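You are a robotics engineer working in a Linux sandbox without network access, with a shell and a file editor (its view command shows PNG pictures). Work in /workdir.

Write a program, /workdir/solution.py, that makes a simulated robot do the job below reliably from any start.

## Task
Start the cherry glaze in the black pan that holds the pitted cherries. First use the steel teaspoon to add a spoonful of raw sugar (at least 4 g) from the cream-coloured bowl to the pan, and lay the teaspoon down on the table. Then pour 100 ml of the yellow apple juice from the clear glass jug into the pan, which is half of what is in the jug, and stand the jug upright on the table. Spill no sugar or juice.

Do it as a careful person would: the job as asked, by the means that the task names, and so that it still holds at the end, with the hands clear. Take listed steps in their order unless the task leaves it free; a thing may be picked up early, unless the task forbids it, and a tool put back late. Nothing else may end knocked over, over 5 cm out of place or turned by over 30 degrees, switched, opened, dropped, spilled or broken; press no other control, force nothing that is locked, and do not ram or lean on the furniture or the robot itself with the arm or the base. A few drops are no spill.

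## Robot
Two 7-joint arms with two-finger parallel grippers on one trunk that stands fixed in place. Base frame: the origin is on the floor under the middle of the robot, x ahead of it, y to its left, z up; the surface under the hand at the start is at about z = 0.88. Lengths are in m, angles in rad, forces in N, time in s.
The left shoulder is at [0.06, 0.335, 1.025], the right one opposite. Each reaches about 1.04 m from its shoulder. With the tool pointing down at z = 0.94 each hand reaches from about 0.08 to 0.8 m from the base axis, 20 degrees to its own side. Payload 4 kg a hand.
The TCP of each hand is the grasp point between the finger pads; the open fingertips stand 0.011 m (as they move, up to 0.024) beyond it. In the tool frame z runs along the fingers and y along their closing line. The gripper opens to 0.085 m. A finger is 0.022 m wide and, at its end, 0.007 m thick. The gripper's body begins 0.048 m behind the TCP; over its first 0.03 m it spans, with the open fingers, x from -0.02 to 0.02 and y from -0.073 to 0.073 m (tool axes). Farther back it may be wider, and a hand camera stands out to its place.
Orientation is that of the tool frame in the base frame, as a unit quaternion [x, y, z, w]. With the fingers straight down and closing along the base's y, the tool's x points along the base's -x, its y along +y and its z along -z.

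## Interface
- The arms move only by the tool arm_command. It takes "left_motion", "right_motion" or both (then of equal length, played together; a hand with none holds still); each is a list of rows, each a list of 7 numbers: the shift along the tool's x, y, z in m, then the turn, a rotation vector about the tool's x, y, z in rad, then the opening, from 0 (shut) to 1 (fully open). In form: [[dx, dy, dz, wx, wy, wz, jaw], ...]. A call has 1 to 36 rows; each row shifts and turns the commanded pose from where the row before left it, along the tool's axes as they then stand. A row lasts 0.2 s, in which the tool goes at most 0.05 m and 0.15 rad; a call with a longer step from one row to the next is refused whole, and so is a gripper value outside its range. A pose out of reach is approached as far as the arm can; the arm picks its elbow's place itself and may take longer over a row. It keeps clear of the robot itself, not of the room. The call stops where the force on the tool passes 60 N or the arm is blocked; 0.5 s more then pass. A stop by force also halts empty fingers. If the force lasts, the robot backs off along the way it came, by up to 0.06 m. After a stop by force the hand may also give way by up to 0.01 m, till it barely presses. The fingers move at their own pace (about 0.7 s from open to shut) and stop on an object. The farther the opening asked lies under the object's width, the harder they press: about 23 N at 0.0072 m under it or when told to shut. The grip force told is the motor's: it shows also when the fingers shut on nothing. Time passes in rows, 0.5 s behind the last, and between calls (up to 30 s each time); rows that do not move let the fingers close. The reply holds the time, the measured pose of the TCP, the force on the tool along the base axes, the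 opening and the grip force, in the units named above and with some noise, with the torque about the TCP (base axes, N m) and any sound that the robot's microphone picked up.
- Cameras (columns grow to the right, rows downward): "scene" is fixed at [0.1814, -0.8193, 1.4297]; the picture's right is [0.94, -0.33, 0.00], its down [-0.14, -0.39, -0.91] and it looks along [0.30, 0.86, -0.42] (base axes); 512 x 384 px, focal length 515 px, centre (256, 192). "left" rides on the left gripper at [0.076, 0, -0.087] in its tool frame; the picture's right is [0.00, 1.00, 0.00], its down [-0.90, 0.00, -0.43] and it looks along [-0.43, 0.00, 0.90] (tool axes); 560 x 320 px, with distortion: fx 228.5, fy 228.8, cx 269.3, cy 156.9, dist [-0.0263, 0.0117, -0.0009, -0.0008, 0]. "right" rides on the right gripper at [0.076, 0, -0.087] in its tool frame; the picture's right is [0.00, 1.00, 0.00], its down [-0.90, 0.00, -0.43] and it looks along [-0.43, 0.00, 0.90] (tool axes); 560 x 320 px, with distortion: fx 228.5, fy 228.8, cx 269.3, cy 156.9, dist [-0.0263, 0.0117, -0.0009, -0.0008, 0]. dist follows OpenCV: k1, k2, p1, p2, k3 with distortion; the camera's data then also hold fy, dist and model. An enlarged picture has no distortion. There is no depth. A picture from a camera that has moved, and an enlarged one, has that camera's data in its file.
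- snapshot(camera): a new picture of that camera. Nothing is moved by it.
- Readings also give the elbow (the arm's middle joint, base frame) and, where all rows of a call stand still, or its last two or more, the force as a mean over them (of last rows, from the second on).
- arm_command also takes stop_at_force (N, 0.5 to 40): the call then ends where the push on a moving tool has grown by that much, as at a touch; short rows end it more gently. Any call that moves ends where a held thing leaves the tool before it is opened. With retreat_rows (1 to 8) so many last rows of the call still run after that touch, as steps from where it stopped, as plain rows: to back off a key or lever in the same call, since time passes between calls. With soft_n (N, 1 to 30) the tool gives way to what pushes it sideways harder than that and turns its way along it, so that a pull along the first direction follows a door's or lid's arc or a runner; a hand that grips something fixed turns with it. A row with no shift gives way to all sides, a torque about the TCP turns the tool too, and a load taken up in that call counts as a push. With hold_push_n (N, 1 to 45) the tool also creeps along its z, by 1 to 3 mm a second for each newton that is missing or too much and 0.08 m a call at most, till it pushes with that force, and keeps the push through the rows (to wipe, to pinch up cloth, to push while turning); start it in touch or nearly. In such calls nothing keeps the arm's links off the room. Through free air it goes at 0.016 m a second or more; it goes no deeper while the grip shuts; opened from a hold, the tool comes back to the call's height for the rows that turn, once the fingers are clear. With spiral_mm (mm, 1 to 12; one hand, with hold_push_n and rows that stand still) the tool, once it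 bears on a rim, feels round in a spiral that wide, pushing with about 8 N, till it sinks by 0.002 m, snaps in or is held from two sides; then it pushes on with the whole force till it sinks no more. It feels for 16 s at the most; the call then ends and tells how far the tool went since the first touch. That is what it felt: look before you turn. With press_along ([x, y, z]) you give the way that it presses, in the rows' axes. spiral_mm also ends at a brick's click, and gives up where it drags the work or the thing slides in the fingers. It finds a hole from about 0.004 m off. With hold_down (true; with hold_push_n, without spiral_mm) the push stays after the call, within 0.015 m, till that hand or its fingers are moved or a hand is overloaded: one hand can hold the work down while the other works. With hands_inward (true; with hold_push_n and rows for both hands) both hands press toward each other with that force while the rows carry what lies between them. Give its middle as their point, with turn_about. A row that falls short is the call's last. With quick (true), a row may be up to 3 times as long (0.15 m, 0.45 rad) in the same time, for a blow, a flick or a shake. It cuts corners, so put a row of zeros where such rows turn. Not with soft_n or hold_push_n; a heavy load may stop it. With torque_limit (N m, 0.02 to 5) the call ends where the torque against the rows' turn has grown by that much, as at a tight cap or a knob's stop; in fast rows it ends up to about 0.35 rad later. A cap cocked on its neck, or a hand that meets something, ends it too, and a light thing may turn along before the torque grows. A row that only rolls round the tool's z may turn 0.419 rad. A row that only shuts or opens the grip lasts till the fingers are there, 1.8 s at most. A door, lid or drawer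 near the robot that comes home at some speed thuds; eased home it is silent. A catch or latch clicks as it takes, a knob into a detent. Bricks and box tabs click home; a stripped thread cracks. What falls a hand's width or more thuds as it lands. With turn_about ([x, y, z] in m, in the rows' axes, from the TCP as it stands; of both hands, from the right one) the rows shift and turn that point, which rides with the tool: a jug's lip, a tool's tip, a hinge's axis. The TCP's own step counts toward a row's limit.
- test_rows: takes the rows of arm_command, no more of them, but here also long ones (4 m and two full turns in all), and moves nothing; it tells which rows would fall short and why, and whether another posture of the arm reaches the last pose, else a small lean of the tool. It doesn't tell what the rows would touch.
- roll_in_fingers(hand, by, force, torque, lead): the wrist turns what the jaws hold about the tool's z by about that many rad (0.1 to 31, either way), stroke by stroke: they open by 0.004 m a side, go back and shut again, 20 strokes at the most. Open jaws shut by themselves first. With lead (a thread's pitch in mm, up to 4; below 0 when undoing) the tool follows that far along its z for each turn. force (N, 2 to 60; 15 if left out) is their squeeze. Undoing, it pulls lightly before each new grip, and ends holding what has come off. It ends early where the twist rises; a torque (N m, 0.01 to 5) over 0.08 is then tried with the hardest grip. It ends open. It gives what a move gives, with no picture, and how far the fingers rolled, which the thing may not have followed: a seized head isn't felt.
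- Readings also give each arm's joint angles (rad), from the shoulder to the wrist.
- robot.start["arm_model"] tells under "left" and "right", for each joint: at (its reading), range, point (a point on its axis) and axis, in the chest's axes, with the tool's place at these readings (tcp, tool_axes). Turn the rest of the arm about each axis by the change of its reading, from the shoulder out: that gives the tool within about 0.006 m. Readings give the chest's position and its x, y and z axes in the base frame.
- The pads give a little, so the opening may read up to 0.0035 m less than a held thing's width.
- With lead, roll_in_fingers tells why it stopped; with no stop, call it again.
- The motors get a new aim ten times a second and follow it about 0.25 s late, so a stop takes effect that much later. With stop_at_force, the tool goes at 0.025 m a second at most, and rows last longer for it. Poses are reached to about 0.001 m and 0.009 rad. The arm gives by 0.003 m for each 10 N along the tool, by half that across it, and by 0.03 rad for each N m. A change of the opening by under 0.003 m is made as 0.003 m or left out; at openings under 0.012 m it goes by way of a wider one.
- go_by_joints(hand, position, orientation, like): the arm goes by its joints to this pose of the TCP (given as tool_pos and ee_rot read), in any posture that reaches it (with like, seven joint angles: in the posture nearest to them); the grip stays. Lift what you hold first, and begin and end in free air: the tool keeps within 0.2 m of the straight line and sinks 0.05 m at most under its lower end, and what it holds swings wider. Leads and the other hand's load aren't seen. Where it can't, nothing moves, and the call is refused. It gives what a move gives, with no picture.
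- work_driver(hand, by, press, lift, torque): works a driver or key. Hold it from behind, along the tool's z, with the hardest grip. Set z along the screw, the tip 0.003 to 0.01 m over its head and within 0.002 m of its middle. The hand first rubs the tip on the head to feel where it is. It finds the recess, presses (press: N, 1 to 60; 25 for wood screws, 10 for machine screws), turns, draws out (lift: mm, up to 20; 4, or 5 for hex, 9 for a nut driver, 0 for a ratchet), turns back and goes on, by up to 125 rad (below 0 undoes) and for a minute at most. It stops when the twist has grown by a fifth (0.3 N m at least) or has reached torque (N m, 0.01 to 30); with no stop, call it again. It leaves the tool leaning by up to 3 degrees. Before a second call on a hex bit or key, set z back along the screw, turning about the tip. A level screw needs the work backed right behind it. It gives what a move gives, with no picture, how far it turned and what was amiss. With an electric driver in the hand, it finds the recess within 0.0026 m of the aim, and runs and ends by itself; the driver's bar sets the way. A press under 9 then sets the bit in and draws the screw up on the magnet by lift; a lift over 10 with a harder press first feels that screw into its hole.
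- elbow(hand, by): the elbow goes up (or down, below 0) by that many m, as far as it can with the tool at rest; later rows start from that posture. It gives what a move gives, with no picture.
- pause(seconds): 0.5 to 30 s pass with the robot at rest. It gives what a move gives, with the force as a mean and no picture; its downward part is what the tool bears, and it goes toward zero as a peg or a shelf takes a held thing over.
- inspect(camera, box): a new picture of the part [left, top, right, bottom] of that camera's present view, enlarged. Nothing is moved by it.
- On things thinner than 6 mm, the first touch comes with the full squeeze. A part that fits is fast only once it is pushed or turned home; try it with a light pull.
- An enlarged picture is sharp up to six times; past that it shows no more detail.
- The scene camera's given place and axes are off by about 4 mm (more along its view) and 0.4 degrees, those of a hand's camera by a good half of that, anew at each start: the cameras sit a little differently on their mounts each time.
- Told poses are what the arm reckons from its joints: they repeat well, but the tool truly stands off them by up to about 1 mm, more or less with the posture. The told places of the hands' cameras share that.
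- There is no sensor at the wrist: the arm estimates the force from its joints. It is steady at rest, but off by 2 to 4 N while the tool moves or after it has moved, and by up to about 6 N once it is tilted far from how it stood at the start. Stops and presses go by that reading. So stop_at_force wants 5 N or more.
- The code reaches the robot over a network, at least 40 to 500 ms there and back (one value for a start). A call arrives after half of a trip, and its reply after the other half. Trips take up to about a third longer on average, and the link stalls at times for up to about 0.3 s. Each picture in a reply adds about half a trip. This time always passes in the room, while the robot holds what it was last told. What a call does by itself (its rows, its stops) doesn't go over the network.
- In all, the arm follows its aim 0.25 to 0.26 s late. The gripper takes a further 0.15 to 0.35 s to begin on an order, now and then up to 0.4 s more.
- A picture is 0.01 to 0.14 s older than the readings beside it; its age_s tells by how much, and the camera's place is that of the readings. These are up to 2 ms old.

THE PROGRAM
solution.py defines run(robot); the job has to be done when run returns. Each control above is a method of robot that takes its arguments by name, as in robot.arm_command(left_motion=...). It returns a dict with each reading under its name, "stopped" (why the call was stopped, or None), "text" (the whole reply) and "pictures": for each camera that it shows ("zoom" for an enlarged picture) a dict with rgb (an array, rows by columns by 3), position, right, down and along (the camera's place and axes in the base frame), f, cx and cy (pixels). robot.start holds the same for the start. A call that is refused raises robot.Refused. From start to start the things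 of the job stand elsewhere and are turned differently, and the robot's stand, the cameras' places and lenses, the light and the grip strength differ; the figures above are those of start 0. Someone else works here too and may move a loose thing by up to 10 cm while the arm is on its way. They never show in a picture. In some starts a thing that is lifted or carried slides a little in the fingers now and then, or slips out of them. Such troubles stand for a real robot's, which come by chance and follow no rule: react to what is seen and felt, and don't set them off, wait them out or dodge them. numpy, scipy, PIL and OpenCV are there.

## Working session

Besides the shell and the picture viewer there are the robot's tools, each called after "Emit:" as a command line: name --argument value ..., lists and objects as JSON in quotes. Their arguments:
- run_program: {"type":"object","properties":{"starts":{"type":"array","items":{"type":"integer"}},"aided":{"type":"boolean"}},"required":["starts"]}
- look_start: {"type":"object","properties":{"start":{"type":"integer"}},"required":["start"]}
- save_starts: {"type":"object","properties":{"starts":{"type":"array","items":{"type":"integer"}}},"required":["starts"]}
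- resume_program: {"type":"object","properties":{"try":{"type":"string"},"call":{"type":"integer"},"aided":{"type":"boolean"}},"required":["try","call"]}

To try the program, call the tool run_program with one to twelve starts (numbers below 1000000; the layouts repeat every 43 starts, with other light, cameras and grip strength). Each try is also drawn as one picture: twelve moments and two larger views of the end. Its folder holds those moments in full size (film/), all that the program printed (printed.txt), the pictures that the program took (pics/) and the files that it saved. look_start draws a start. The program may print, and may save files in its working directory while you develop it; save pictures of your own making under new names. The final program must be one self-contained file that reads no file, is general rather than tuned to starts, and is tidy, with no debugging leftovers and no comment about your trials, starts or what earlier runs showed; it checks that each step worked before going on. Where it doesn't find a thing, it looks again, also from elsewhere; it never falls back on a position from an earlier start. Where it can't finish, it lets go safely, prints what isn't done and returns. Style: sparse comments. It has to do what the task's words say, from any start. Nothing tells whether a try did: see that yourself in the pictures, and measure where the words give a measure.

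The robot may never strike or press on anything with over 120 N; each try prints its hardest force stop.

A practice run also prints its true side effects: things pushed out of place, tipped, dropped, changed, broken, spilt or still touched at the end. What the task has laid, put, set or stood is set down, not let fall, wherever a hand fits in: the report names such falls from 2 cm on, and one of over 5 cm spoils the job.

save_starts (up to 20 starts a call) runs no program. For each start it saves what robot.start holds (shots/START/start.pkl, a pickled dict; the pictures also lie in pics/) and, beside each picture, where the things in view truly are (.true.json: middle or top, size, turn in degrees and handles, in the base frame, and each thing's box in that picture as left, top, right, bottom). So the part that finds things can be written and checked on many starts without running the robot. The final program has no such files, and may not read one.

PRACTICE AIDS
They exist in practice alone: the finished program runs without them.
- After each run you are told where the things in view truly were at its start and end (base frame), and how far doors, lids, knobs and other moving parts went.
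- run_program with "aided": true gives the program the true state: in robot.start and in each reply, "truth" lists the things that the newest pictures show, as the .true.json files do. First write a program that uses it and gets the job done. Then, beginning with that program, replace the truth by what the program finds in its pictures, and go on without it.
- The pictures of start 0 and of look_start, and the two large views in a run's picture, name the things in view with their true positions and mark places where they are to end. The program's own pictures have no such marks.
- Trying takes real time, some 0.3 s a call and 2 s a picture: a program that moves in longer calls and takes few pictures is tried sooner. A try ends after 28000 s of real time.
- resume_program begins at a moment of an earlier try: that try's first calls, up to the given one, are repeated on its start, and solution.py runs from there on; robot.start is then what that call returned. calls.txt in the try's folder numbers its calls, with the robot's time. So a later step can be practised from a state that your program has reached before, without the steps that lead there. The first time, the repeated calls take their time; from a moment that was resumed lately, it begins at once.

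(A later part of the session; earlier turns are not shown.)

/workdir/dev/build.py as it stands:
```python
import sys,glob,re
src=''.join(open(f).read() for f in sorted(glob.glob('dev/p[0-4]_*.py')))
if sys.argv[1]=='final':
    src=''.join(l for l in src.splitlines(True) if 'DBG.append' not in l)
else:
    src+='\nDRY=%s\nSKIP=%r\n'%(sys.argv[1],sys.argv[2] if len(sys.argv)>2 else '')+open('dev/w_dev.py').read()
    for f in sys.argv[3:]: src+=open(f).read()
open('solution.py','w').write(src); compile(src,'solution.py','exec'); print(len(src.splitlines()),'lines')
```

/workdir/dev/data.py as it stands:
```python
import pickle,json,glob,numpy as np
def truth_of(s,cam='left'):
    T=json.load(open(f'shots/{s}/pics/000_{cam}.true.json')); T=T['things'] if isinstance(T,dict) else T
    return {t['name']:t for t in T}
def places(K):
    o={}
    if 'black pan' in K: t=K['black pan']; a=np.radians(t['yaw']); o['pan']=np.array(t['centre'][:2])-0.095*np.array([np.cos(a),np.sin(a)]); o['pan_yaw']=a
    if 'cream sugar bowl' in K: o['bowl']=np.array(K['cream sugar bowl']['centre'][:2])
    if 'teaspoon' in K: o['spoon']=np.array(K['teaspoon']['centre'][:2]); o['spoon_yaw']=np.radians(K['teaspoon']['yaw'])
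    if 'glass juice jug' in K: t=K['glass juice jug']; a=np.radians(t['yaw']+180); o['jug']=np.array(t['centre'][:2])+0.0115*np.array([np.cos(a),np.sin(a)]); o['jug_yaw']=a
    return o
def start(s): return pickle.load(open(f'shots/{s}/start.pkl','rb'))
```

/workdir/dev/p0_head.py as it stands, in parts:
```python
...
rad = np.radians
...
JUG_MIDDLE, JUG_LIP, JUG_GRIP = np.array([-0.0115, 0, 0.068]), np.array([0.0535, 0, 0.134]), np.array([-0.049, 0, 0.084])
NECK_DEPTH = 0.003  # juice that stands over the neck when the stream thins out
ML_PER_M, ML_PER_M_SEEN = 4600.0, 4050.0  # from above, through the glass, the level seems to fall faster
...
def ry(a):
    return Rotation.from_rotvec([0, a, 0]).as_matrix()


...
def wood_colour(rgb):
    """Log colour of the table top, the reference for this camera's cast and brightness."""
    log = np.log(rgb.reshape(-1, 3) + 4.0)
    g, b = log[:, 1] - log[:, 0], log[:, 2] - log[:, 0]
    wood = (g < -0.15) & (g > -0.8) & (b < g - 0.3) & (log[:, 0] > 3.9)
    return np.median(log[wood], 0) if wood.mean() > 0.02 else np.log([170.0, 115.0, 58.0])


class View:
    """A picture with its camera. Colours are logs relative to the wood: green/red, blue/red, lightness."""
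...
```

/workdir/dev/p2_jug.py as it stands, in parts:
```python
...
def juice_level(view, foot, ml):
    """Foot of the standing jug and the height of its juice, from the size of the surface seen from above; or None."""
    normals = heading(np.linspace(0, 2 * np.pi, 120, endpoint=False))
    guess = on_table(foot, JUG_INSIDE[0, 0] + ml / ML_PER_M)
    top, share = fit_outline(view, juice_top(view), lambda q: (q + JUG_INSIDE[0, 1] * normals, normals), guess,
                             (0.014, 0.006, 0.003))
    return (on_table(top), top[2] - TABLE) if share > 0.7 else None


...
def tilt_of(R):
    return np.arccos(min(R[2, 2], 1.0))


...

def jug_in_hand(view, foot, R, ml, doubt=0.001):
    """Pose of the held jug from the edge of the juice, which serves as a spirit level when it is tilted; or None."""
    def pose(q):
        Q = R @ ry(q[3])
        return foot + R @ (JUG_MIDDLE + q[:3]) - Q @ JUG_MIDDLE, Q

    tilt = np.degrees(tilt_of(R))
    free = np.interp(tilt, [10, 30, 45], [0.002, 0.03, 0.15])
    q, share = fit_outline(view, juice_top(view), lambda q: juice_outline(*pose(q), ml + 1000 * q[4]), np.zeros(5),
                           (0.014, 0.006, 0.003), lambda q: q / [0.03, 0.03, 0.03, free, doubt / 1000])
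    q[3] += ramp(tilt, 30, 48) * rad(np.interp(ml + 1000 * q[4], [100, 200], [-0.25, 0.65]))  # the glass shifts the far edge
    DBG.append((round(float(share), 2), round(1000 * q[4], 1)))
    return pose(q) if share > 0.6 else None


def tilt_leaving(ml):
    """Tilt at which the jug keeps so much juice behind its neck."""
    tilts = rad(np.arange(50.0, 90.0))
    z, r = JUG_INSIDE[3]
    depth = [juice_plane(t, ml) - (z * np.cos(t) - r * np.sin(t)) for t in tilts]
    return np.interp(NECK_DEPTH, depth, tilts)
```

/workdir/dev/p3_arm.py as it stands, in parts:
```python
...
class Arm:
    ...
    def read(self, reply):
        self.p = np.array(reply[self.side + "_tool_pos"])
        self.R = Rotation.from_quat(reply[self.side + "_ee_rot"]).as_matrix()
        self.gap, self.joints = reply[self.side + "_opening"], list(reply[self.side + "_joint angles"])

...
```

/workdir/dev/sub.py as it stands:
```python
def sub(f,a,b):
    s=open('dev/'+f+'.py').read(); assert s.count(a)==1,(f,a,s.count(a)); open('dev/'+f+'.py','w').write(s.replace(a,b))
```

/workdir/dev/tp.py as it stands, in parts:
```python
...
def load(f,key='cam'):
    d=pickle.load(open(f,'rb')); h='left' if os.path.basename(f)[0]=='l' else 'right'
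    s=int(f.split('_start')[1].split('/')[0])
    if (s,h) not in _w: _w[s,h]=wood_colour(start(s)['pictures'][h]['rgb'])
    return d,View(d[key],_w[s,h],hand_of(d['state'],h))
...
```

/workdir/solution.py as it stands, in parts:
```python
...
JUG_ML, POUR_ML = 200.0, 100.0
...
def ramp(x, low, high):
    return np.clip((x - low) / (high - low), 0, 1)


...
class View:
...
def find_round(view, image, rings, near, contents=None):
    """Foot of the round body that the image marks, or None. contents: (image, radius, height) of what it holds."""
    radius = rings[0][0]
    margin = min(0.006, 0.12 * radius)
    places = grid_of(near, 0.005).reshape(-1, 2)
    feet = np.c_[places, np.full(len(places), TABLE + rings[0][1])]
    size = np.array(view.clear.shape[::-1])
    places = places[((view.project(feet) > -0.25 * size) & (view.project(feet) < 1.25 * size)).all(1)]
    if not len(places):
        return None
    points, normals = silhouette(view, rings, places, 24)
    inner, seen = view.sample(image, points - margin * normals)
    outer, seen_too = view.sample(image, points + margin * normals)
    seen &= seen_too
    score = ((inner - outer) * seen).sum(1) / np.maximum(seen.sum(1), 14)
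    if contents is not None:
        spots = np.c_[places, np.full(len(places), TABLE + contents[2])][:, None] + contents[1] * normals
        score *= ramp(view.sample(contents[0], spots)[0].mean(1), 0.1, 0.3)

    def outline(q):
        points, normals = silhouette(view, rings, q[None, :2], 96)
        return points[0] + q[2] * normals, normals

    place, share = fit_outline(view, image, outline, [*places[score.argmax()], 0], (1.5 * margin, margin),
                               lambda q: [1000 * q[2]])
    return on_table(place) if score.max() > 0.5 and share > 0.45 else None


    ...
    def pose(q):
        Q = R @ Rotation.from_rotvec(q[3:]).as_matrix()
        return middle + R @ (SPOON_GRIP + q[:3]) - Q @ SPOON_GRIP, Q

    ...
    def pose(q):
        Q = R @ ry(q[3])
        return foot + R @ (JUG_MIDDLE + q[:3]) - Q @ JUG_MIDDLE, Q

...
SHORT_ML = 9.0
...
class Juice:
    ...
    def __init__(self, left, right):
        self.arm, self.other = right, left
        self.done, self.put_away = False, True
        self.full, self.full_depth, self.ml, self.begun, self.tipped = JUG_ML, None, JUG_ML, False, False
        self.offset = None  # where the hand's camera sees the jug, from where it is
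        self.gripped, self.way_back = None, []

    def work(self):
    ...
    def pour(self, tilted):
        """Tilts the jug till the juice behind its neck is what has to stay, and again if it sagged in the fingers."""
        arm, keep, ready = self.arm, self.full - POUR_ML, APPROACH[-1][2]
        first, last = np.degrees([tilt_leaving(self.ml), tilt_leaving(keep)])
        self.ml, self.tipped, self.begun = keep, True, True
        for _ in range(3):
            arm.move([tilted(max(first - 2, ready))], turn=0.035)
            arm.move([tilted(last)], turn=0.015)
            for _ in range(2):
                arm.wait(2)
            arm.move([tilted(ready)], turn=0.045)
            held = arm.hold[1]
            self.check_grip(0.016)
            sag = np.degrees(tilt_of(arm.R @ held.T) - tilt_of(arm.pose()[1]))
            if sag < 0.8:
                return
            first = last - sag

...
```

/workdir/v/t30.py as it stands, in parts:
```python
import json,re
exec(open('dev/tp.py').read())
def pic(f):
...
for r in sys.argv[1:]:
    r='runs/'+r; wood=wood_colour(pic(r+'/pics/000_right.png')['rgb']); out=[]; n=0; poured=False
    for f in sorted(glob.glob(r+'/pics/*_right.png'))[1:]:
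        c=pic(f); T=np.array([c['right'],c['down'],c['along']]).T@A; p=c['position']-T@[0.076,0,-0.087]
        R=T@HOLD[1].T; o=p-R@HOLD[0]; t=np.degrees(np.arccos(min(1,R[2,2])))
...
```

```bash
cd /workdir; mkdir -p dev/v2; cp dev/p[0-4]_*.py dev/v2/; cat > v/t31.py <<'E'
import json,re
exec(open('dev/tp.py').read())
src=open('dev/p2_jug.py').read(); i=src.index('def jug_in_hand'); j=src.index('def tilt_leaving')
exec(src[i:j].replace('def jug_in_hand','def jug2').replace('(0.014, 0.006, 0.003)','(0.014, 0.014, 0.006, 0.003)'))
def pic(f):
    c={k:(np.array(v) if isinstance(v,list) else v) for k,v in json.load(open(f[:-4]+'.json')).items()}; c['rgb']=cv2.imread(f)[:,:,::-1].copy(); return c
LEANING=ry(rad(-10))@np.diag([1.,-1,-1]); HOLD=(JUG_GRIP-0.024*LEANING[:,2],LEANING)
A=np.array([[0,1,0],[-0.903,0,-0.43],[-0.43,0,0.903]])
for r in sys.argv[1:]:
    r='runs/'+r; wood=wood_colour(pic(r+'/pics/000_right.png')['rgb']); out=[]; n=0; poured=False
    for f in sorted(glob.glob(r+'/pics/*_right.png'))[1:]:
        c=pic(f); T=np.array([c['right'],c['down'],c['along']]).T@A; p=c['position']-T@[0.076,0,-0.087]
        R=T@HOLD[1].T; o=p-R@HOLD[0]; t=np.degrees(np.arccos(min(1,R[2,2])))
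        if not 38<t<62 or o[2]>1.0: n=0; continue
        n+=1; poured|=n>2
        if n<2: continue
        ml=100 if poured else 200; x=[]
        for fn in (jug_in_hand,jug2):
            t0=time.process_time()
            DBG.clear(); s=fn(View(c,wood),o,R,ml,doubt=15 if poured else 0.001)
            x.append('None' if s is None else '%.0f(%.2f) %.1f %.2fs'%(ml+DBG[-1][1],DBG[-1][0],np.degrees(tilt_of(s[1])),time.process_time()-t0))
        out.append(' / '.join(x))
    print(r[5:],' | '.join(out))
for ml in (200,150,110,100,90): print(ml,np.degrees(tilt_leaving(ml)))
NECK_DEPTH=0.0027; print(np.degrees(tilt_leaving(100)))
E
python3 v/t31.py $(cd runs; ls -d 036_* 037_*)
```

```text
036_start114 200(1.00) 47.8 0.19s / 200(1.00) 47.8 0.25s | 98(1.00) 48.0 0.16s / 98(1.00) 48.0 0.19s
036_start115 200(1.00) 47.9 0.21s / 200(1.00) 47.9 0.25s | 145(1.00) 43.7 0.18s / 145(1.00) 43.7 0.24s | 106(1.00) 47.0 0.22s / 106(1.00) 47.0 0.23s
036_start116 200(1.00) 48.1 0.21s / 200(1.00) 48.1 0.29s | 127(1.00) 44.9 0.21s / 127(1.00) 44.9 0.26s | 109(1.00) 46.8 0.20s / 109(1.00) 46.8 0.27s | 103(1.00) 47.1 0.18s / 104(1.00) 47.1 0.21s
036_start119 200(1.00) 47.1 0.20s / 200(1.00) 47.1 0.30s | 106(1.00) 48.0 0.22s / 106(1.00) 48.0 0.32s
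036_start124 200(1.00) 48.2 0.25s / 200(1.00) 48.2 0.25s | 95(1.00) 48.1 0.16s / 95(1.00) 48.1 0.24s
036_start92 200(1.00) 48.2 0.19s / 200(1.00) 48.2 0.22s | 114(0.80) 41.6 0.22s / 137(0.87) 41.6 0.31s | 110(1.00) 46.9 0.21s / 110(1.00) 46.9 0.25s | 100(1.00) 47.0 0.22s / 100(1.00) 47.0 0.27s | 104(1.00) 31.1 0.19s / 104(1.00) 31.1 0.22s
037_start128 200(1.00) 48.0 0.21s / 200(1.00) 48.0 0.27s | 100(1.00) 47.6 0.17s / 100(1.00) 47.6 0.19s
037_start129 200(1.00) 48.1 0.22s / 200(1.00) 48.1 0.28s | 102(1.00) 48.0 0.18s / 102(1.00) 48.0 0.21s
037_start130 200(1.00) 48.2 0.20s / 200(1.00) 48.1 0.29s | 101(0.99) 47.8 0.15s / 101(0.99) 47.8 0.19s
037_start131 200(1.00) 47.3 0.25s / 200(1.00) 47.3 0.30s | 103(0.99) 46.9 0.21s / 103(0.99) 46.9 0.26s | 104(1.00) 45.6 0.20s / 104(1.00) 45.6 0.23s | 93(1.00) 48.2 0.20s / 93(1.00) 48.2 0.23s
037_start132 200(1.00) 48.0 0.19s / 200(1.00) 48.0 0.28s | 93(1.00) 48.4 0.17s / 93(1.00) 48.4 0.22s
037_start133 200(1.00) 48.4 0.19s / 200(1.00) 48.4 0.24s | 100(0.99) 48.0 0.16s / 100(0.99) 48.0 0.19s
037_start134 200(1.00) 48.3 0.18s / 200(1.00) 48.3 0.23s | 101(1.00) 47.2 0.16s / 101(1.00) 47.2 0.20s
037_start135 200(1.00) 48.2 0.19s / 200(1.00) 48.2 0.25s | 102(0.98) 45.6 0.16s / 102(0.98) 45.6 0.20s | 100(1.00) 43.4 0.19s / 100(1.00) 43.4 0.26s | 98(0.98) 47.7 0.21s / 98(0.98) 47.7 0.26s
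037_start136 200(1.00) 48.0 0.22s / 200(1.00) 48.0 0.27s | 99(1.00) 47.8 0.17s / 99(1.00) 47.8 0.20s
037_start137 200(1.00) 48.0 0.18s / 200(1.00) 48.0 0.24s | 100(1.00) 47.9 0.16s / 100(1.00) 47.9 0.19s
037_start138 200(1.00) 47.9 0.21s / 200(1.00) 47.9 0.26s | 98(1.00) 47.9 0.20s / 98(1.00) 47.9 0.25s
037_start139 200(1.00) 48.1 0.27s / 200(1.00) 48.1 0.29s | 100(1.00) 47.7 0.18s / 100(1.00) 47.7 0.22s
200 67.36452291101125
150 72.706260258266
110 77.37976201287974
100 78.62409385077596
90 79.91340287031898
78.33693131063805
```

```bash
cd /workdir; python3 - <<'E'
exec(open('dev/sub.py').read())
sub('p0_head','NECK_DEPTH = 0.003 ','NECK_DEPTH = 0.0027 ')
sub('p2_jug','''"""Pose of the held jug from the edge of the juice, which serves as a spirit level when it is tilted; or None."""''',
 '''"""Pose of the held jug and the ml in it, or None. The edge of the juice serves as a spirit level when it is tilted."""''')
sub('p2_jug','''                           (0.014, 0.006, 0.003), lambda q: q / [0.03''','''                           (0.014, 0.014, 0.006, 0.003), lambda q: q / [0.03''')
s=open('dev/p2_jug.py').read(); print(s[s.index('def jug_in_hand'):s.index('def tilt_leaving')])
E
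grep -n "follow_slide\|check_grip\|jug_in_hand" dev/p*.py
```

```text
def jug_in_hand(view, foot, R, ml, doubt=0.001):
    """Pose of the held jug and the ml in it, or None. The edge of the juice serves as a spirit level when it is tilted."""
    def pose(q):
        Q = R @ ry(q[3])
        return foot + R @ (JUG_MIDDLE + q[:3]) - Q @ JUG_MIDDLE, Q

    tilt = np.degrees(tilt_of(R))
    free = np.interp(tilt, [10, 30, 45], [0.002, 0.03, 0.15])
    q, share = fit_outline(view, juice_top(view), lambda q: juice_outline(*pose(q), ml + 1000 * q[4]), np.zeros(5),
                           (0.014, 0.014, 0.006, 0.003), lambda q: q / [0.03, 0.03, 0.03, free, doubt / 1000])
    q[3] += ramp(tilt, 30, 48) * rad(np.interp(ml + 1000 * q[4], [100, 200], [-0.25, 0.65]))  # the glass shifts the far edge
    DBG.append((round(float(share), 2), round(1000 * q[4], 1)))
    return pose(q) if share > 0.6 else None



dev/p2_jug.py:65:def jug_in_hand(view, foot, R, ml, doubt=0.001):
dev/p4_job.py:219:            view = self.check_grip(0.011)
dev/p4_job.py:295:    def follow_slide(self):
dev/p4_job.py:301:        seen = jug_in_hand(view, foot + offset, R, self.ml, doubt=15 if self.tipped else 0.001)
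dev/p4_job.py:309:    def check_grip(self, limit):
dev/p4_job.py:310:        view = self.follow_slide()
dev/p4_job.py:328:            self.check_grip(0.016)
dev/p4_job.py:338:                self.follow_slide()
```

```bash
cd /workdir; python3 - <<'E'
exec(open('dev/sub.py').read())
sub('p2_jug','''    q[3] += ramp(tilt, 30, 48) * rad(np.interp(ml + 1000 * q[4], [100, 200], [-0.25, 0.65]))  # the glass shifts the far edge
''','''    ml_seen = ml + 1000 * q[4]
    q[3] += ramp(tilt, 30, 48) * rad(np.interp(ml_seen, [100, 200], [-0.25, 0.65]))  # the glass shifts the far edge
''')
sub('p2_jug','return pose(q) if share > 0.6 else None','return (*pose(q), ml_seen) if share > 0.6 else None')
sub('p4_job','''        self.offset = None  # where the hand's camera sees the jug, from where it is
''','''        self.offset = None  # where the hand's camera sees the jug, from where it is
        self.ml_seen = JUG_ML  # in the tilted jug
''')
sub('p4_job','''            return None
        slide = seen[0]''','''            return None
        self.ml_seen = seen[2]
        slide = seen[0]''')
sub('p4_job','''"""Tilts the jug till the juice behind its neck is what has to stay, and again if it sagged in the fingers."""''',
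'''"""Tilts the jug till the juice behind its neck is what has to stay, and again if it sagged and kept too much."""''')
sub('p4_job','if sag < 0.8:','if sag < 0.8 or self.ml_seen < keep + SHORT_ML:')
E
python3 dev/build.py final; cp solution.py dev/final_v3.py; diff dev/final_v2.py solution.py; python3 -m pyflakes solution.py 2>&1 | head; python3 v/t24.py 036_start92 037_start131 037_start135
```

```text
915 lines
25c25
< NECK_DEPTH = 0.003  # juice that stands over the neck when the stream thins out
---
> NECK_DEPTH = 0.0027  # juice that stands over the neck when the stream thins out
368c368
<     """Pose of the held jug from the edge of the juice, which serves as a spirit level when it is tilted; or None."""
---
>     """Pose of the held jug and the ml in it, or None. The edge of the juice serves as a spirit level when it is tilted."""
376,378c376,379
<                            (0.014, 0.006, 0.003), lambda q: q / [0.03, 0.03, 0.03, free, doubt / 1000])
<     q[3] += ramp(tilt, 30, 48) * rad(np.interp(ml + 1000 * q[4], [100, 200], [-0.25, 0.65]))  # the glass shifts the far edge
<     return pose(q) if share > 0.6 else None
---
>                            (0.014, 0.014, 0.006, 0.003), lambda q: q / [0.03, 0.03, 0.03, free, doubt / 1000])
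>     ml_seen = ml + 1000 * q[4]
>     q[3] += ramp(tilt, 30, 48) * rad(np.interp(ml_seen, [100, 200], [-0.25, 0.65]))  # the glass shifts the far edge
>     return (*pose(q), ml_seen) if share > 0.6 else None
732a734
>         self.ml_seen = JUG_ML  # in the tilted jug
834a837
>         self.ml_seen = seen[2]
848c851
<         """Tilts the jug till the juice behind its neck is what has to stay, and again if it sagged in the fingers."""
---
>         """Tilts the jug till the juice behind its neck is what has to stay, and again if it sagged and kept too much."""
861c864
<             if sag < 0.8:
---
>             if sag < 0.8 or self.ml_seen < keep + SHORT_ML:
python3.13: No module named pyflakes
036_start92 gauge ['104'] wet 61 s 47.7 [3. 1.] tilt 48.2 | 47.6 [8. 6.] tilt 41.6 POURED 52 | 54.0 [9. 3.] tilt 46.9 POURED 92 | 54.9 [10.  2.] tilt 46.9 POURED 102 | 38.2 [10.  1.] tilt 31.2 POURED 97
037_start131 gauge ['119'] wet 59 s 49.5 [ 6. -0.] tilt 47.3 | 49.8 [ 7. -4.] tilt 46.9 POURED 99 | 51.1 [ 9. -2.] tilt 45.6 POURED 98 | 53.7 [ 9. -1.] tilt 48.2 POURED 109
037_start135 gauge ['110'] wet 61 s 46.4 [ 1. -2.] tilt 48.2 | 46.2 [ 4. -5.] tilt 45.6 POURED 100 | 48.8 [ 7. -1.] tilt 43.4 POURED 102 | 53.3 [ 7. -2.] tilt 47.7 POURED 104
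```

Emit:
run_program --starts '[140,141,142,143,144,145,146,147,148,149,150,151]'

```text
start 140: the program ran to its end; ended at 167 s after 93 calls; force stops 0; side effects: none; picture: runs/038_start140/film.png
truly, at the start (base frame, m): teaspoon middle [0.391, 0.383, 0.887], turned -73.0 degrees; cream sugar bowl middle [0.549, 0.186, 0.905], turned -174.0 degrees; black pan middle [0.53, -0.095, 0.933], turned -90.0 degrees; wooden table top [0.65, 0.05, 0.88], turned -90.0 degrees; glass juice jug middle [0.63, -0.263, 0.948], turned -90.0 degrees; pitted cherry middle [0.505, 0.064, 0.895], turned 32.0 degrees; pitted cherry middle [0.487, 0.043, 0.895], turned -30.0 degrees; pitted cherry middle [0.531, 0.071, 0.895], turned -51.0 degrees; pitted cherry middle [0.519, 0.048, 0.895], turned -103.0 degrees; pitted cherry middle [0.477, 0.021, 0.895], turned -2.0 degrees; pitted cherry middle [0.563, 0.063, 0.895], turned -143.0 degrees; pitted cherry middle [0.505, 0.022, 0.895], turned -78.0 degrees; pitted cherry middle [0.544, 0.046, 0.895], turned 180.0 degrees; pitted cherry middle [0.536, 0.019, 0.896], turned -159.0 degrees; pitted cherry middle [0.583, 0.048, 0.895], turned 102.0 degrees; pitted cherry middle [0.568, 0.024, 0.895], turned 127.0 degrees
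truly, at the end (base frame, m): teaspoon middle [0.443, 0.381, 0.887], turned -105.0 degrees; cream sugar bowl middle [0.548, 0.181, 0.905], turned -173.0 degrees; black pan middle [0.53, -0.095, 0.933], turned -90.0 degrees; wooden table top [0.65, 0.05, 0.88], turned -90.0 degrees; glass juice jug middle [0.629, -0.262, 0.948], turned -90.0 degrees; lime middle [0.8, -0.345, 0.924], turned -87.0 degrees; lime middle [0.833, -0.292, 0.925], turned -92.0 degrees; lime middle [0.814, -0.421, 0.925], turned -90.0 degrees; green apple middle [0.861, -0.365, 0.935], turned -90.0 degrees; pitted cherry middle [0.582, -0.064, 0.895], turned 56.0 degrees; pitted cherry middle [0.603, -0.04, 0.896], turned -127.0 degrees; green apple middle [0.909, -0.298, 0.936], turned -90.0 degrees; lime middle [0.914, -0.387, 0.961], turned -75.0 degrees; red cherry middle [0.705, 0.343, 0.896], turned 160.0 degrees; green apple middle [0.896, -0.442, 0.934], turned -90.0 degrees; pitted cherry middle [0.479, -0.039, 0.895], turned -8.0 degrees
Done, with 100 ml of juice poured

start 141: the program ran to its end; ended at 241 s after 149 calls; force stops 0; side effects: none; picture: runs/038_start141/film.png
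truly, at the start (base frame, m): teaspoon middle [0.475, 0.361, 0.887], turned 42.0 degrees; cream sugar bowl middle [0.61, 0.2, 0.905], turned -90.0 degrees; black pan middle [0.53, -0.095, 0.933], turned -90.0 degrees; wooden table top [0.65, 0.05, 0.88], turned -90.0 degrees; glass juice jug middle [0.63, -0.263, 0.948], turned -90.0 degrees; pitted cherry middle [0.477, 0.022, 0.895], turned -2.0 degrees; pitted cherry middle [0.505, 0.022, 0.895], turned -78.0 degrees; pitted cherry middle [0.536, 0.019, 0.896], turned -159.0 degrees; pitted cherry middle [0.487, 0.043, 0.895], turned -30.0 degrees; pitted cherry middle [0.577, 0.003, 0.895], turned 81.0 degrees; pitted cherry middle [0.519, 0.048, 0.895], turned -103.0 degrees; pitted cherry middle [0.6, -0.003, 0.895], turned 153.0 degrees; pitted cherry middle [0.568, 0.024, 0.895], turned 127.0 degrees; pitted cherry middle [0.544, 0.046, 0.895], turned 180.0 degrees; pitted cherry middle [0.505, 0.064, 0.895], turned 32.0 degrees; pitted cherry middle [0.593, 0.022, 0.895], turned 50.0 degrees
truly, at the end (base frame, m): teaspoon middle [0.47, 0.362, 0.887], turned -105.0 degrees; cream sugar bowl middle [0.609, 0.196, 0.905], turned -90.0 degrees; black pan middle [0.53, -0.095, 0.933], turned -90.0 degrees; wooden table top [0.65, 0.05, 0.88], turned -90.0 degrees; glass juice jug middle [0.631, -0.263, 0.948], turned -92.0 degrees; lime middle [0.8, -0.344, 0.924], turned -87.0 degrees; lime middle [0.834, -0.292, 0.925], turned -92.0 degrees; lime middle [0.814, -0.421, 0.925], turned -90.0 degrees; green apple middle [0.861, -0.365, 0.935], turned -90.0 degrees; pitted cherry middle [0.554, -0.047, 0.895], turned 55.0 degrees; pitted cherry middle [0.496, -0.06, 0.895], turned 125.0 degrees; lime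 middle [0.914, -0.387, 0.961], turned -75.0 degrees; green apple middle [0.909, -0.298, 0.936], turned -90.0 degrees; red cherry middle [0.705, 0.343, 0.896], turned 160.0 degrees; green apple middle [0.896, -0.442, 0.934], turned -90.0 degrees; pitted cherry middle [0.574, -0.017, 0.895], turned 173.0 degrees
Trouble: the teaspoon has slipped in the fingers
Done, with 98 ml of juice poured

start 142: the program ran to its end; ended at 224 s after 114 calls; force stops 0; side effects: none; picture: runs/038_start142/film.png
truly, at the start (base frame, m): teaspoon middle [0.392, 0.266, 0.887], turned 52.0 degrees; cream sugar bowl middle [0.61, 0.2, 0.905], turned -90.0 degrees; black pan middle [0.53, -0.095, 0.933], turned -90.0 degrees; wooden table top [0.65, 0.05, 0.88], turned -90.0 degrees; glass juice jug middle [0.63, -0.263, 0.948], turned -90.0 degrees; pitted cherry middle [0.505, 0.064, 0.895], turned 32.0 degrees; pitted cherry middle [0.487, 0.043, 0.895], turned -30.0 degrees; pitted cherry middle [0.531, 0.071, 0.895], turned -51.0 degrees; pitted cherry middle [0.519, 0.048, 0.895], turned -103.0 degrees; pitted cherry middle [0.477, 0.021, 0.895], turned -2.0 degrees; pitted cherry middle [0.505, 0.022, 0.895], turned -78.0 degrees; pitted cherry middle [0.544, 0.046, 0.895], turned 180.0 degrees; pitted cherry middle [0.563, 0.063, 0.895], turned -143.0 degrees; pitted cherry middle [0.536, 0.019, 0.896], turned -159.0 degrees; pitted cherry middle [0.583, 0.048, 0.895], turned 102.0 degrees; pitted cherry middle [0.568, 0.024, 0.895], turned 127.0 degrees
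truly, at the end (base frame, m): teaspoon middle [0.445, 0.265, 0.887], turned -106.0 degrees; cream sugar bowl middle [0.609, 0.196, 0.905], turned -91.0 degrees; black pan middle [0.53, -0.095, 0.933], turned -90.0 degrees; wooden table top [0.65, 0.05, 0.88], turned -90.0 degrees; glass juice jug middle [0.629, -0.264, 0.948], turned -89.0 degrees; lime middle [0.8, -0.345, 0.924], turned -87.0 degrees; lime middle [0.833, -0.292, 0.925], turned -92.0 degrees; lime middle [0.814, -0.421, 0.925], turned -90.0 degrees; green apple middle [0.861, -0.365, 0.935], turned -90.0 degrees; pitted cherry middle [0.584, -0.043, 0.897], turned 36.0 degrees; green apple middle [0.909, -0.298, 0.936], turned -90.0 degrees; lime middle [0.914, -0.387, 0.961], turned -75.0 degrees; pitted cherry middle [0.548, -0.031, 0.897], turned -133.0 degrees; red cherry middle [0.705, 0.343, 0.896], turned 160.0 degrees; green apple middle [0.896, -0.442, 0.934], turned -90.0 degrees; red cherry middle [0.711, 0.317, 0.896], turned -149.0 degrees
Trouble: the teaspoon has slipped in the fingers
Done, with 103 ml of juice poured

start 143: the program ran to its end; ended at 170 s after 106 calls; force stops 0; side effects: none; picture: runs/038_start143/film.png
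truly, at the start (base frame, m): teaspoon middle [0.399, 0.312, 0.887], turned -90.0 degrees; cream sugar bowl middle [0.61, 0.15, 0.905], turned -90.0 degrees; black pan middle [0.53, -0.145, 0.933], turned -90.0 degrees; wooden table top [0.65, 0.0, 0.88], turned -90.0 degrees; glass juice jug middle [0.63, -0.313, 0.948], turned -90.0 degrees; pitted cherry middle [0.477, -0.029, 0.895], turned -2.0 degrees; pitted cherry middle [0.505, -0.028, 0.895], turned -78.0 degrees; pitted cherry middle [0.487, -0.007, 0.895], turned -30.0 degrees; pitted cherry middle [0.536, -0.031, 0.896], turned -159.0 degrees; pitted cherry middle [0.519, -0.002, 0.895], turned -103.0 degrees; pitted cherry middle [0.577, -0.047, 0.895], turned 81.0 degrees; pitted cherry middle [0.505, 0.014, 0.895], turned 32.0 degrees; pitted cherry middle [0.568, -0.026, 0.895], turned 127.0 degrees; pitted cherry middle [0.544, -0.004, 0.895], turned 180.0 degrees; pitted cherry middle [0.6, -0.054, 0.895], turned 153.0 degrees; pitted cherry middle [0.593, -0.028, 0.895], turned 50.0 degrees
truly, at the end (base frame, m): teaspoon middle [0.452, 0.379, 0.887], turned -105.0 degrees; cream sugar bowl middle [0.609, 0.147, 0.905], turned -91.0 degrees; black pan middle [0.53, -0.145, 0.933], turned -90.0 degrees; wooden table top [0.65, 0.0, 0.88], turned -90.0 degrees; glass juice jug middle [0.632, -0.311, 0.948], turned -92.0 degrees; lime middle [0.8, -0.395, 0.924], turned -87.0 degrees; lime middle [0.833, -0.342, 0.925], turned -92.0 degrees; lime middle [0.814, -0.471, 0.925], turned -90.0 degrees; green apple middle [0.861, -0.415, 0.935], turned -90.0 degrees; pitted cherry middle [0.591, -0.097, 0.897], turned 178.0 degrees; pitted cherry middle [0.478, -0.116, 0.895], turned 145.0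 degrees; green apple middle [0.909, -0.348, 0.936], turned -90.0 degrees; lime middle [0.914, -0.437, 0.961], turned -75.0 degrees; pitted cherry middle [0.527, -0.078, 0.896], turned 107.0 degrees; steel stone dish middle [0.705, 0.44, 0.895], turned -90.0 degrees; green apple middle [0.896, -0.492, 0.934], turned -90.0 degrees
Done, with 109 ml of juice poured

start 144: the program ran to its end; ended at 465 s after 363 calls; force stops 0; side effects: spilled 47 ml or g; something was spilt; picture: runs/038_start144/film.png
truly, at the start (base frame, m): teaspoon middle [0.393, 0.252, 0.887], turned 162.0 degrees; cream sugar bowl middle [0.56, 0.2, 0.905], turned -90.0 degrees; black pan middle [0.48, -0.095, 0.933], turned -90.0 degrees; wooden table top [0.6, 0.05, 0.88], turned -90.0 degrees; glass juice jug middle [0.58, -0.263, 0.948], turned -90.0 degrees; pitted cherry middle [0.427, 0.022, 0.895], turned -2.0 degrees; pitted cherry middle [0.455, 0.022, 0.895], turned -78.0 degrees; pitted cherry middle [0.486, 0.019, 0.896], turned -159.0 degrees; pitted cherry middle [0.527, 0.003, 0.895], turned 81.0 degrees; pitted cherry middle [0.55, -0.003, 0.895], turned 153.0 degrees; pitted cherry middle [0.437, 0.043, 0.895], turned -30.0 degrees; pitted cherry middle [0.518, 0.024, 0.895], turned 127.0 degrees; pitted cherry middle [0.469, 0.048, 0.895], turned -103.0 degrees; pitted cherry middle [0.543, 0.022, 0.895], turned 50.0 degrees; pitted cherry middle [0.494, 0.046, 0.895], turned 180.0 degrees; pitted cherry middle [0.455, 0.064, 0.895], turned 32.0 degrees
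truly, at the end (base frame, m): teaspoon middle [0.397, 0.251, 0.887], turned -106.0 degrees; cream sugar bowl middle [0.559, 0.198, 0.905], turned -91.0 degrees; black pan middle [0.48, -0.095, 0.933], turned -90.0 degrees; wooden table top [0.6, 0.05, 0.88], turned -90.0 degrees; glass juice jug middle [0.569, -0.159, 0.948], turned -75.0 degrees; pitted cherry middle [0.54, -0.058, 0.895], turned -150.0 degrees; pitted cherry middle [0.488, -0.069, 0.895], turned -94.0 degrees; pitted cherry middle [0.521, -0.023, 0.895], turned 83.0 degrees; pitted cherry middle [0.545, -0.015, 0.895], turned -115.0 degrees; lime middle [0.75, -0.344, 0.924], turned -87.0 degrees; pitted cherry middle [0.507, -0.002, 0.895], turned 48.0 degrees; lime middle [0.784, -0.292, 0.925], turned -92.0 degrees; pitted cherry middle [0.531, 0.009, 0.895], turned 164.0 degrees; pitted cherry middle [0.549, 0.022, 0.895], turned 94.0 degrees; red cherry middle [0.655, 0.343, 0.896], turned 160.0 degrees; pitted cherry middle [0.524, 0.038, 0.895], turned 54.0 degrees
Trouble: the jug has slid in the fingers
Trouble: the jug has slid in the fingers
Not done: pour 100 ml of juice into the pan

start 145: the program ran to its end; ended at 198 s after 92 calls; force stops 0; side effects: none; picture: runs/038_start145/film.png
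truly, at the start (base frame, m): teaspoon middle [0.474, 0.315, 0.887], turned 13.0 degrees; cream sugar bowl middle [0.61, 0.2, 0.905], turned -90.0 degrees; black pan middle [0.53, -0.095, 0.933], turned -90.0 degrees; wooden table top [0.65, 0.05, 0.88], turned -90.0 degrees; glass juice jug middle [0.63, -0.263, 0.948], turned -90.0 degrees; pitted cherry middle [0.477, 0.021, 0.895], turned -2.0 degrees; pitted cherry middle [0.505, 0.064, 0.895], turned 32.0 degrees; pitted cherry middle [0.487, 0.043, 0.895], turned -30.0 degrees; pitted cherry middle [0.531, 0.071, 0.895], turned -51.0 degrees; pitted cherry middle [0.505, 0.022, 0.895], turned -78.0 degrees; pitted cherry middle [0.519, 0.048, 0.895], turned -103.0 degrees; pitted cherry middle [0.536, 0.019, 0.896], turned -159.0 degrees; pitted cherry middle [0.563, 0.063, 0.895], turned -143.0 degrees; pitted cherry middle [0.544, 0.046, 0.895], turned 180.0 degrees; pitted cherry middle [0.577, 0.003, 0.895], turned 81.0 degrees; pitted cherry middle [0.568, 0.024, 0.895], turned 127.0 degrees
truly, at the end (base frame, m): teaspoon middle [0.471, 0.313, 0.887], turned -106.0 degrees; cream sugar bowl middle [0.61, 0.2, 0.905], turned -90.0 degrees; black pan middle [0.53, -0.095, 0.933], turned -90.0 degrees; wooden table top [0.65, 0.05, 0.88], turned -90.0 degrees; glass juice jug middle [0.629, -0.262, 0.948], turned -90.0 degrees; lime middle [0.8, -0.345, 0.924], turned -87.0 degrees; lime middle [0.833, -0.292, 0.925], turned -92.0 degrees; lime middle [0.814, -0.421, 0.925], turned -90.0 degrees; green apple middle [0.861, -0.365, 0.935], turned -90.0 degrees; pitted cherry middle [0.596, -0.05, 0.895], turned 68.0 degrees; pitted cherry middle [0.522, -0.056, 0.895], turned -71.0 degrees; green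 apple middle [0.909, -0.298, 0.936], turned -90.0 degrees; lime middle [0.914, -0.387, 0.961], turned -75.0 degrees; pitted cherry middle [0.58, -0.029, 0.895], turned 122.0 degrees; red cherry middle [0.705, 0.343, 0.896], turned 160.0 degrees; green apple middle [0.896, -0.442, 0.934], turned -90.0 degrees
Done, with 101 ml of juice poured

start 146: the program ran to its end; ended at 162 s after 94 calls; force stops 0; side effects: none; picture: runs/038_start146/film.png
truly, at the start (base frame, m): teaspoon middle [0.409, 0.388, 0.887], turned -146.0 degrees; cream sugar bowl middle [0.61, 0.2, 0.905], turned -90.0 degrees; black pan middle [0.53, -0.095, 0.933], turned -90.0 degrees; wooden table top [0.65, 0.05, 0.88], turned -90.0 degrees; glass juice jug middle [0.63, -0.263, 0.948], turned -90.0 degrees; pitted cherry middle [0.477, 0.022, 0.895], turned -2.0 degrees; pitted cherry middle [0.505, 0.022, 0.895], turned -78.0 degrees; pitted cherry middle [0.487, 0.043, 0.895], turned -30.0 degrees; pitted cherry middle [0.536, 0.019, 0.896], turned -159.0 degrees; pitted cherry middle [0.519, 0.048, 0.895], turned -103.0 degrees; pitted cherry middle [0.505, 0.064, 0.895], turned 32.0 degrees; pitted cherry middle [0.544, 0.046, 0.895], turned 180.0 degrees; pitted cherry middle [0.577, 0.003, 0.895], turned 81.0 degrees; pitted cherry middle [0.568, 0.024, 0.895], turned 127.0 degrees; pitted cherry middle [0.531, 0.071, 0.895], turned -51.0 degrees; pitted cherry middle [0.6, -0.003, 0.895], turned 153.0 degrees
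truly, at the end (base frame, m): teaspoon middle [0.446, 0.372, 0.887], turned -106.0 degrees; cream sugar bowl middle [0.609, 0.198, 0.905], turned -91.0 degrees; black pan middle [0.53, -0.095, 0.933], turned -90.0 degrees; wooden table top [0.65, 0.05, 0.88], turned -90.0 degrees; glass juice jug middle [0.632, -0.261, 0.948], turned -90.0 degrees; lime middle [0.8, -0.344, 0.924], turned -87.0 degrees; lime middle [0.834, -0.292, 0.925], turned -92.0 degrees; lime middle [0.814, -0.421, 0.925], turned -90.0 degrees; green apple middle [0.861, -0.365, 0.935], turned -90.0 degrees; pitted cherry middle [0.534, -0.085, 0.895], turned 172.0 degrees; green apple middle [0.909, -0.298, 0.936], turned -90.0 degrees; lime middle [0.914, -0.387, 0.961], turned -75.0 degrees; pitted cherry middle [0.564, -0.034, 0.895], turned -28.0 degrees; pitted cherry middle [0.516, -0.032, 0.895], turned -141.0 degrees; green apple middle [0.896, -0.442, 0.934], turned -90.0 degrees; red cherry middle [0.705, 0.343, 0.896], turned 160.0 degrees
Done, with 101 ml of juice poured

start 147: the program ran to its end; ended at 203 s after 96 calls; force stops 0; side effects: none; picture: runs/038_start147/film.png
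truly, at the start (base frame, m): teaspoon middle [0.381, 0.311, 0.887], turned 87.0 degrees; cream sugar bowl middle [0.553, 0.252, 0.905], turned -85.0 degrees; black pan middle [0.53, -0.045, 0.933], turned -90.0 degrees; wooden table top [0.65, 0.1, 0.88], turned -90.0 degrees; glass juice jug middle [0.63, -0.213, 0.948], turned -90.0 degrees; pitted cherry middle [0.477, 0.071, 0.895], turned -2.0 degrees; pitted cherry middle [0.505, 0.072, 0.895], turned -78.0 degrees; pitted cherry middle [0.487, 0.093, 0.895], turned -30.0 degrees; pitted cherry middle [0.536, 0.069, 0.896], turned -159.0 degrees; pitted cherry middle [0.505, 0.114, 0.895], turned 32.0 degrees; pitted cherry middle [0.519, 0.098, 0.895], turned -103.0 degrees; pitted cherry middle [0.531, 0.121, 0.895], turned -51.0 degrees; pitted cherry middle [0.577, 0.053, 0.895], turned 81.0 degrees; pitted cherry middle [0.544, 0.096, 0.895], turned 180.0 degrees; pitted cherry middle [0.568, 0.074, 0.895], turned 127.0 degrees; pitted cherry middle [0.563, 0.113, 0.895], turned -143.0 degrees
truly, at the end (base frame, m): teaspoon middle [0.447, 0.389, 0.887], turned -105.0 degrees; cream sugar bowl middle [0.552, 0.249, 0.905], turned -86.0 degrees; black pan middle [0.53, -0.045, 0.933], turned -90.0 degrees; wooden table top [0.65, 0.1, 0.88], turned -90.0 degrees; glass juice jug middle [0.63, -0.208, 0.948], turned -90.0 degrees; lime middle [0.8, -0.295, 0.924], turned -87.0 degrees; lime middle [0.833, -0.242, 0.925], turned -92.0 degrees; lime middle [0.814, -0.371, 0.925], turned -90.0 degrees; green apple middle [0.861, -0.315, 0.935], turned -90.0 degrees; pitted cherry middle [0.52, 0.004, 0.896], turned 150.0 degrees; green apple middle [0.909, -0.248, 0.936], turned -90.0 degrees; lime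 middle [0.914, -0.337, 0.961], turned -75.0 degrees; red cherry middle [0.705, 0.393, 0.896], turned 160.0 degrees; pitted cherry middle [0.573, 0.035, 0.896], turned 174.0 degrees; red cherry middle [0.711, 0.367, 0.896], turned -149.0 degrees; pitted cherry middle [0.545, 0.034, 0.897], turned 84.0 degrees
The left arm keeps its posture: it found no way there; nothing moved
Done, with 105 ml of juice poured

start 148: the program ran to its end; ended at 187 s after 101 calls; force stops 0; side effects: none; picture: runs/038_start148/film.png
truly, at the start (base frame, m): teaspoon middle [0.474, 0.285, 0.887], turned 158.0 degrees; cream sugar bowl middle [0.61, 0.15, 0.905], turned -90.0 degrees; black pan middle [0.53, -0.145, 0.933], turned -90.0 degrees; wooden table top [0.65, 0.0, 0.88], turned -90.0 degrees; glass juice jug middle [0.63, -0.313, 0.948], turned -90.0 degrees; pitted cherry middle [0.505, 0.014, 0.895], turned 32.0 degrees; pitted cherry middle [0.531, 0.021, 0.895], turned -51.0 degrees; pitted cherry middle [0.487, -0.007, 0.895], turned -30.0 degrees; pitted cherry middle [0.519, -0.002, 0.895], turned -103.0 degrees; pitted cherry middle [0.477, -0.029, 0.895], turned -2.0 degrees; pitted cherry middle [0.563, 0.013, 0.895], turned -143.0 degrees; pitted cherry middle [0.544, -0.004, 0.895], turned 180.0 degrees; pitted cherry middle [0.505, -0.028, 0.895], turned -78.0 degrees; pitted cherry middle [0.536, -0.031, 0.896], turned -159.0 degrees; pitted cherry middle [0.583, -0.002, 0.895], turned 102.0 degrees; pitted cherry middle [0.568, -0.026, 0.895], turned 127.0 degrees
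truly, at the end (base frame, m): teaspoon middle [0.478, 0.285, 0.887], turned -105.0 degrees; cream sugar bowl middle [0.61, 0.149, 0.905], turned -91.0 degrees; black pan middle [0.53, -0.145, 0.933], turned -90.0 degrees; wooden table top [0.65, 0.0, 0.88], turned -90.0 degrees; glass juice jug middle [0.632, -0.315, 0.948], turned -90.0 degrees; lime middle [0.8, -0.395, 0.924], turned -87.0 degrees; lime middle [0.833, -0.342, 0.925], turned -92.0 degrees; lime middle [0.814, -0.471, 0.925], turned -90.0 degrees; green apple middle [0.861, -0.415, 0.935], turned -90.0 degrees; pitted cherry middle [0.562, -0.129, 0.895], turned 14.0 degrees; pitted cherry middle [0.485, -0.123, 0.895], turned -131.0 degrees; lime middle [0.914, -0.437, 0.961], turned -75.0 degrees; green apple middle [0.909, -0.348, 0.936], turned -90.0 degrees; steel stone dish middle [0.705, 0.44, 0.895], turned -90.0 degrees; cherry stone middle [0.704, 0.418, 0.887], turned -168.0 degrees; green apple middle [0.896, -0.492, 0.934], turned -90.0 degrees
Done, with 102 ml of juice poured

start 149: the program ran to its end; ended at 151 s after 95 calls; force stops 0; side effects: none; picture: runs/038_start149/film.png
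truly, at the start (base frame, m): teaspoon middle [0.465, 0.382, 0.887], turned -14.0 degrees; cream sugar bowl middle [0.66, 0.2, 0.905], turned -90.0 degrees; black pan middle [0.58, -0.095, 0.933], turned -90.0 degrees; wooden table top [0.7, 0.05, 0.88], turned -90.0 degrees; glass juice jug middle [0.68, -0.263, 0.948], turned -90.0 degrees; pitted cherry middle [0.555, 0.064, 0.895], turned 32.0 degrees; pitted cherry middle [0.537, 0.043, 0.895], turned -30.0 degrees; pitted cherry middle [0.527, 0.022, 0.895], turned -2.0 degrees; pitted cherry middle [0.581, 0.071, 0.895], turned -51.0 degrees; pitted cherry middle [0.569, 0.048, 0.895], turned -103.0 degrees; pitted cherry middle [0.555, 0.022, 0.895], turned -78.0 degrees; pitted cherry middle [0.594, 0.046, 0.895], turned 180.0 degrees; pitted cherry middle [0.613, 0.063, 0.895], turned -143.0 degrees; pitted cherry middle [0.586, 0.019, 0.896], turned -159.0 degrees; pitted cherry middle [0.633, 0.048, 0.895], turned 102.0 degrees; pitted cherry middle [0.618, 0.024, 0.895], turned 127.0 degrees
truly, at the end (base frame, m): teaspoon middle [0.487, 0.389, 0.887], turned -105.0 degrees; cream sugar bowl middle [0.659, 0.198, 0.905], turned -90.0 degrees; black pan middle [0.58, -0.095, 0.933], turned -90.0 degrees; wooden table top [0.7, 0.05, 0.88], turned -90.0 degrees; glass juice jug middle [0.684, -0.267, 0.948], turned -86.0 degrees; lime middle [0.85, -0.344, 0.924], turned -87.0 degrees; lime middle [0.884, -0.292, 0.925], turned -92.0 degrees; lime middle [0.864, -0.421, 0.925], turned -90.0 degrees; green apple middle [0.911, -0.365, 0.935], turned -90.0 degrees; pitted cherry middle [0.629, -0.07, 0.895], turned -132.0 degrees; pitted cherry middle [0.646, -0.047, 0.895], turned -126.0 degrees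; lime middle [0.964, -0.387, 0.961], turned -75.0 degrees; green apple middle [0.959, -0.298, 0.936], turned -90.0 degrees; green apple middle [0.946, -0.442, 0.934], turned -90.0 degrees; pitted cherry middle [0.571, -0.015, 0.897], turned 7.0 degrees; lime middle [0.985, -0.355, 0.924], turned -91.0 degrees
Done, with 110 ml of juice poured

start 150: the program ran to its end; ended at 215 s after 116 calls; force stops 0; side effects: none; picture: runs/038_start150/film.png
truly, at the start (base frame, m): teaspoon middle [0.413, 0.329, 0.887], turned 28.0 degrees; cream sugar bowl middle [0.61, 0.25, 0.905], turned -90.0 degrees; black pan middle [0.53, -0.045, 0.933], turned -90.0 degrees; wooden table top [0.65, 0.1, 0.88], turned -90.0 degrees; glass juice jug middle [0.63, -0.213, 0.948], turned -90.0 degrees; pitted cherry middle [0.505, 0.114, 0.895], turned 32.0 degrees; pitted cherry middle [0.487, 0.093, 0.895], turned -30.0 degrees; pitted cherry middle [0.477, 0.071, 0.895], turned -2.0 degrees; pitted cherry middle [0.531, 0.121, 0.895], turned -51.0 degrees; pitted cherry middle [0.519, 0.098, 0.895], turned -103.0 degrees; pitted cherry middle [0.505, 0.072, 0.895], turned -78.0 degrees; pitted cherry middle [0.544, 0.096, 0.895], turned 180.0 degrees; pitted cherry middle [0.563, 0.113, 0.895], turned -143.0 degrees; pitted cherry middle [0.536, 0.069, 0.896], turned -159.0 degrees; pitted cherry middle [0.577, 0.053, 0.895], turned 81.0 degrees; pitted cherry middle [0.583, 0.098, 0.895], turned 102.0 degrees
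truly, at the end (base frame, m): teaspoon middle [0.45, 0.353, 0.887], turned -107.0 degrees; cream sugar bowl middle [0.609, 0.246, 0.905], turned -91.0 degrees; black pan middle [0.53, -0.045, 0.933], turned -90.0 degrees; wooden table top [0.65, 0.1, 0.88], turned -90.0 degrees; glass juice jug middle [0.627, -0.216, 0.948], turned -95.0 degrees; lime middle [0.8, -0.295, 0.924], turned -87.0 degrees; lime middle [0.833, -0.242, 0.925], turned -92.0 degrees; lime middle [0.814, -0.371, 0.925], turned -90.0 degrees; green apple middle [0.861, -0.315, 0.935], turned -90.0 degrees; pitted cherry middle [0.589, 0.006, 0.898], turned 78.0 degrees; green apple middle [0.909, -0.248, 0.936], turned -90.0 degrees; lime middle [0.914, -0.337, 0.961], turned -75.0 degrees; pitted cherry middle [0.569, 0.019, 0.896], turned -84.0 degrees; red cherry middle [0.705, 0.393, 0.896], turned 160.0 degrees; red cherry middle [0.711, 0.367, 0.896], turned -149.0 degrees; green apple middle [0.896, -0.392, 0.934], turned -90.0 degrees
Trouble: stopped in row 1 (left hand): the held thing left the tool; the commanded pose is now the measured one
Trouble: the jug has slid in the fingers
Done, with 105 ml of juice poured

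start 151: the program ran to its end; ended at 388 s after 182 calls; force stops 0; side effects: sugar bowl was pushed out of place; picture: runs/038_start151/film.png
truly, at the start (base frame, m): teaspoon middle [0.395, 0.34, 0.887], turned 140.0 degrees; cream sugar bowl middle [0.56, 0.2, 0.905], turned -90.0 degrees; black pan middle [0.48, -0.095, 0.933], turned -90.0 degrees; wooden table top [0.6, 0.05, 0.88], turned -90.0 degrees; glass juice jug middle [0.58, -0.263, 0.948], turned -90.0 degrees; pitted cherry middle [0.455, 0.064, 0.895], turned 32.0 degrees; pitted cherry middle [0.481, 0.071, 0.895], turned -51.0 degrees; pitted cherry middle [0.437, 0.043, 0.895], turned -30.0 degrees; pitted cherry middle [0.469, 0.048, 0.895], turned -103.0 degrees; pitted cherry middle [0.513, 0.063, 0.895], turned -143.0 degrees; pitted cherry middle [0.494, 0.046, 0.895], turned 180.0 degrees; pitted cherry middle [0.427, 0.021, 0.895], turned -2.0 degrees; pitted cherry middle [0.455, 0.022, 0.895], turned -78.0 degrees; pitted cherry middle [0.533, 0.048, 0.895], turned 102.0 degrees; pitted cherry middle [0.486, 0.019, 0.896], turned -159.0 degrees; pitted cherry middle [0.518, 0.024, 0.895], turned 127.0 degrees
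truly, at the end (base frame, m): teaspoon middle [0.42, 0.409, 0.887], turned -104.0 degrees; cream sugar bowl middle [0.544, 0.15, 0.905], turned -94.0 degrees; black pan middle [0.48, -0.095, 0.933], turned -90.0 degrees; wooden table top [0.6, 0.05, 0.88], turned -90.0 degrees; glass juice jug middle [0.58, -0.263, 0.948], turned -90.0 degrees; lime middle [0.75, -0.345, 0.924], turned -87.0 degrees; lime middle [0.783, -0.292, 0.925], turned -92.0 degrees; lime middle [0.764, -0.421, 0.925], turned -90.0 degrees; green apple middle [0.811, -0.365, 0.935], turned -90.0 degrees; red cherry middle [0.655, 0.343, 0.896], turned 160.0 degrees; red cherry middle [0.673, 0.363, 0.896], turned 110.0 degrees; red cherry middle [0.661, 0.317, 0.896], turned -149.0 degrees; cherry stone middle [0.643, 0.498, 0.887], turned -90.0 degrees; steel stone dish middle [0.655, 0.49, 0.895], turned -90.0 degrees; red cherry middle [0.685, 0.334, 0.896], turned -100.0 degrees; cherry stone middle [0.656, 0.506, 0.887], turned 51.0 degrees
Trouble: the teaspoon does not fill
Trouble: stopped in row 4 (left hand): the held thing left the tool; the commanded pose is now the measured one
Done, with 100 ml of juice poured
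```

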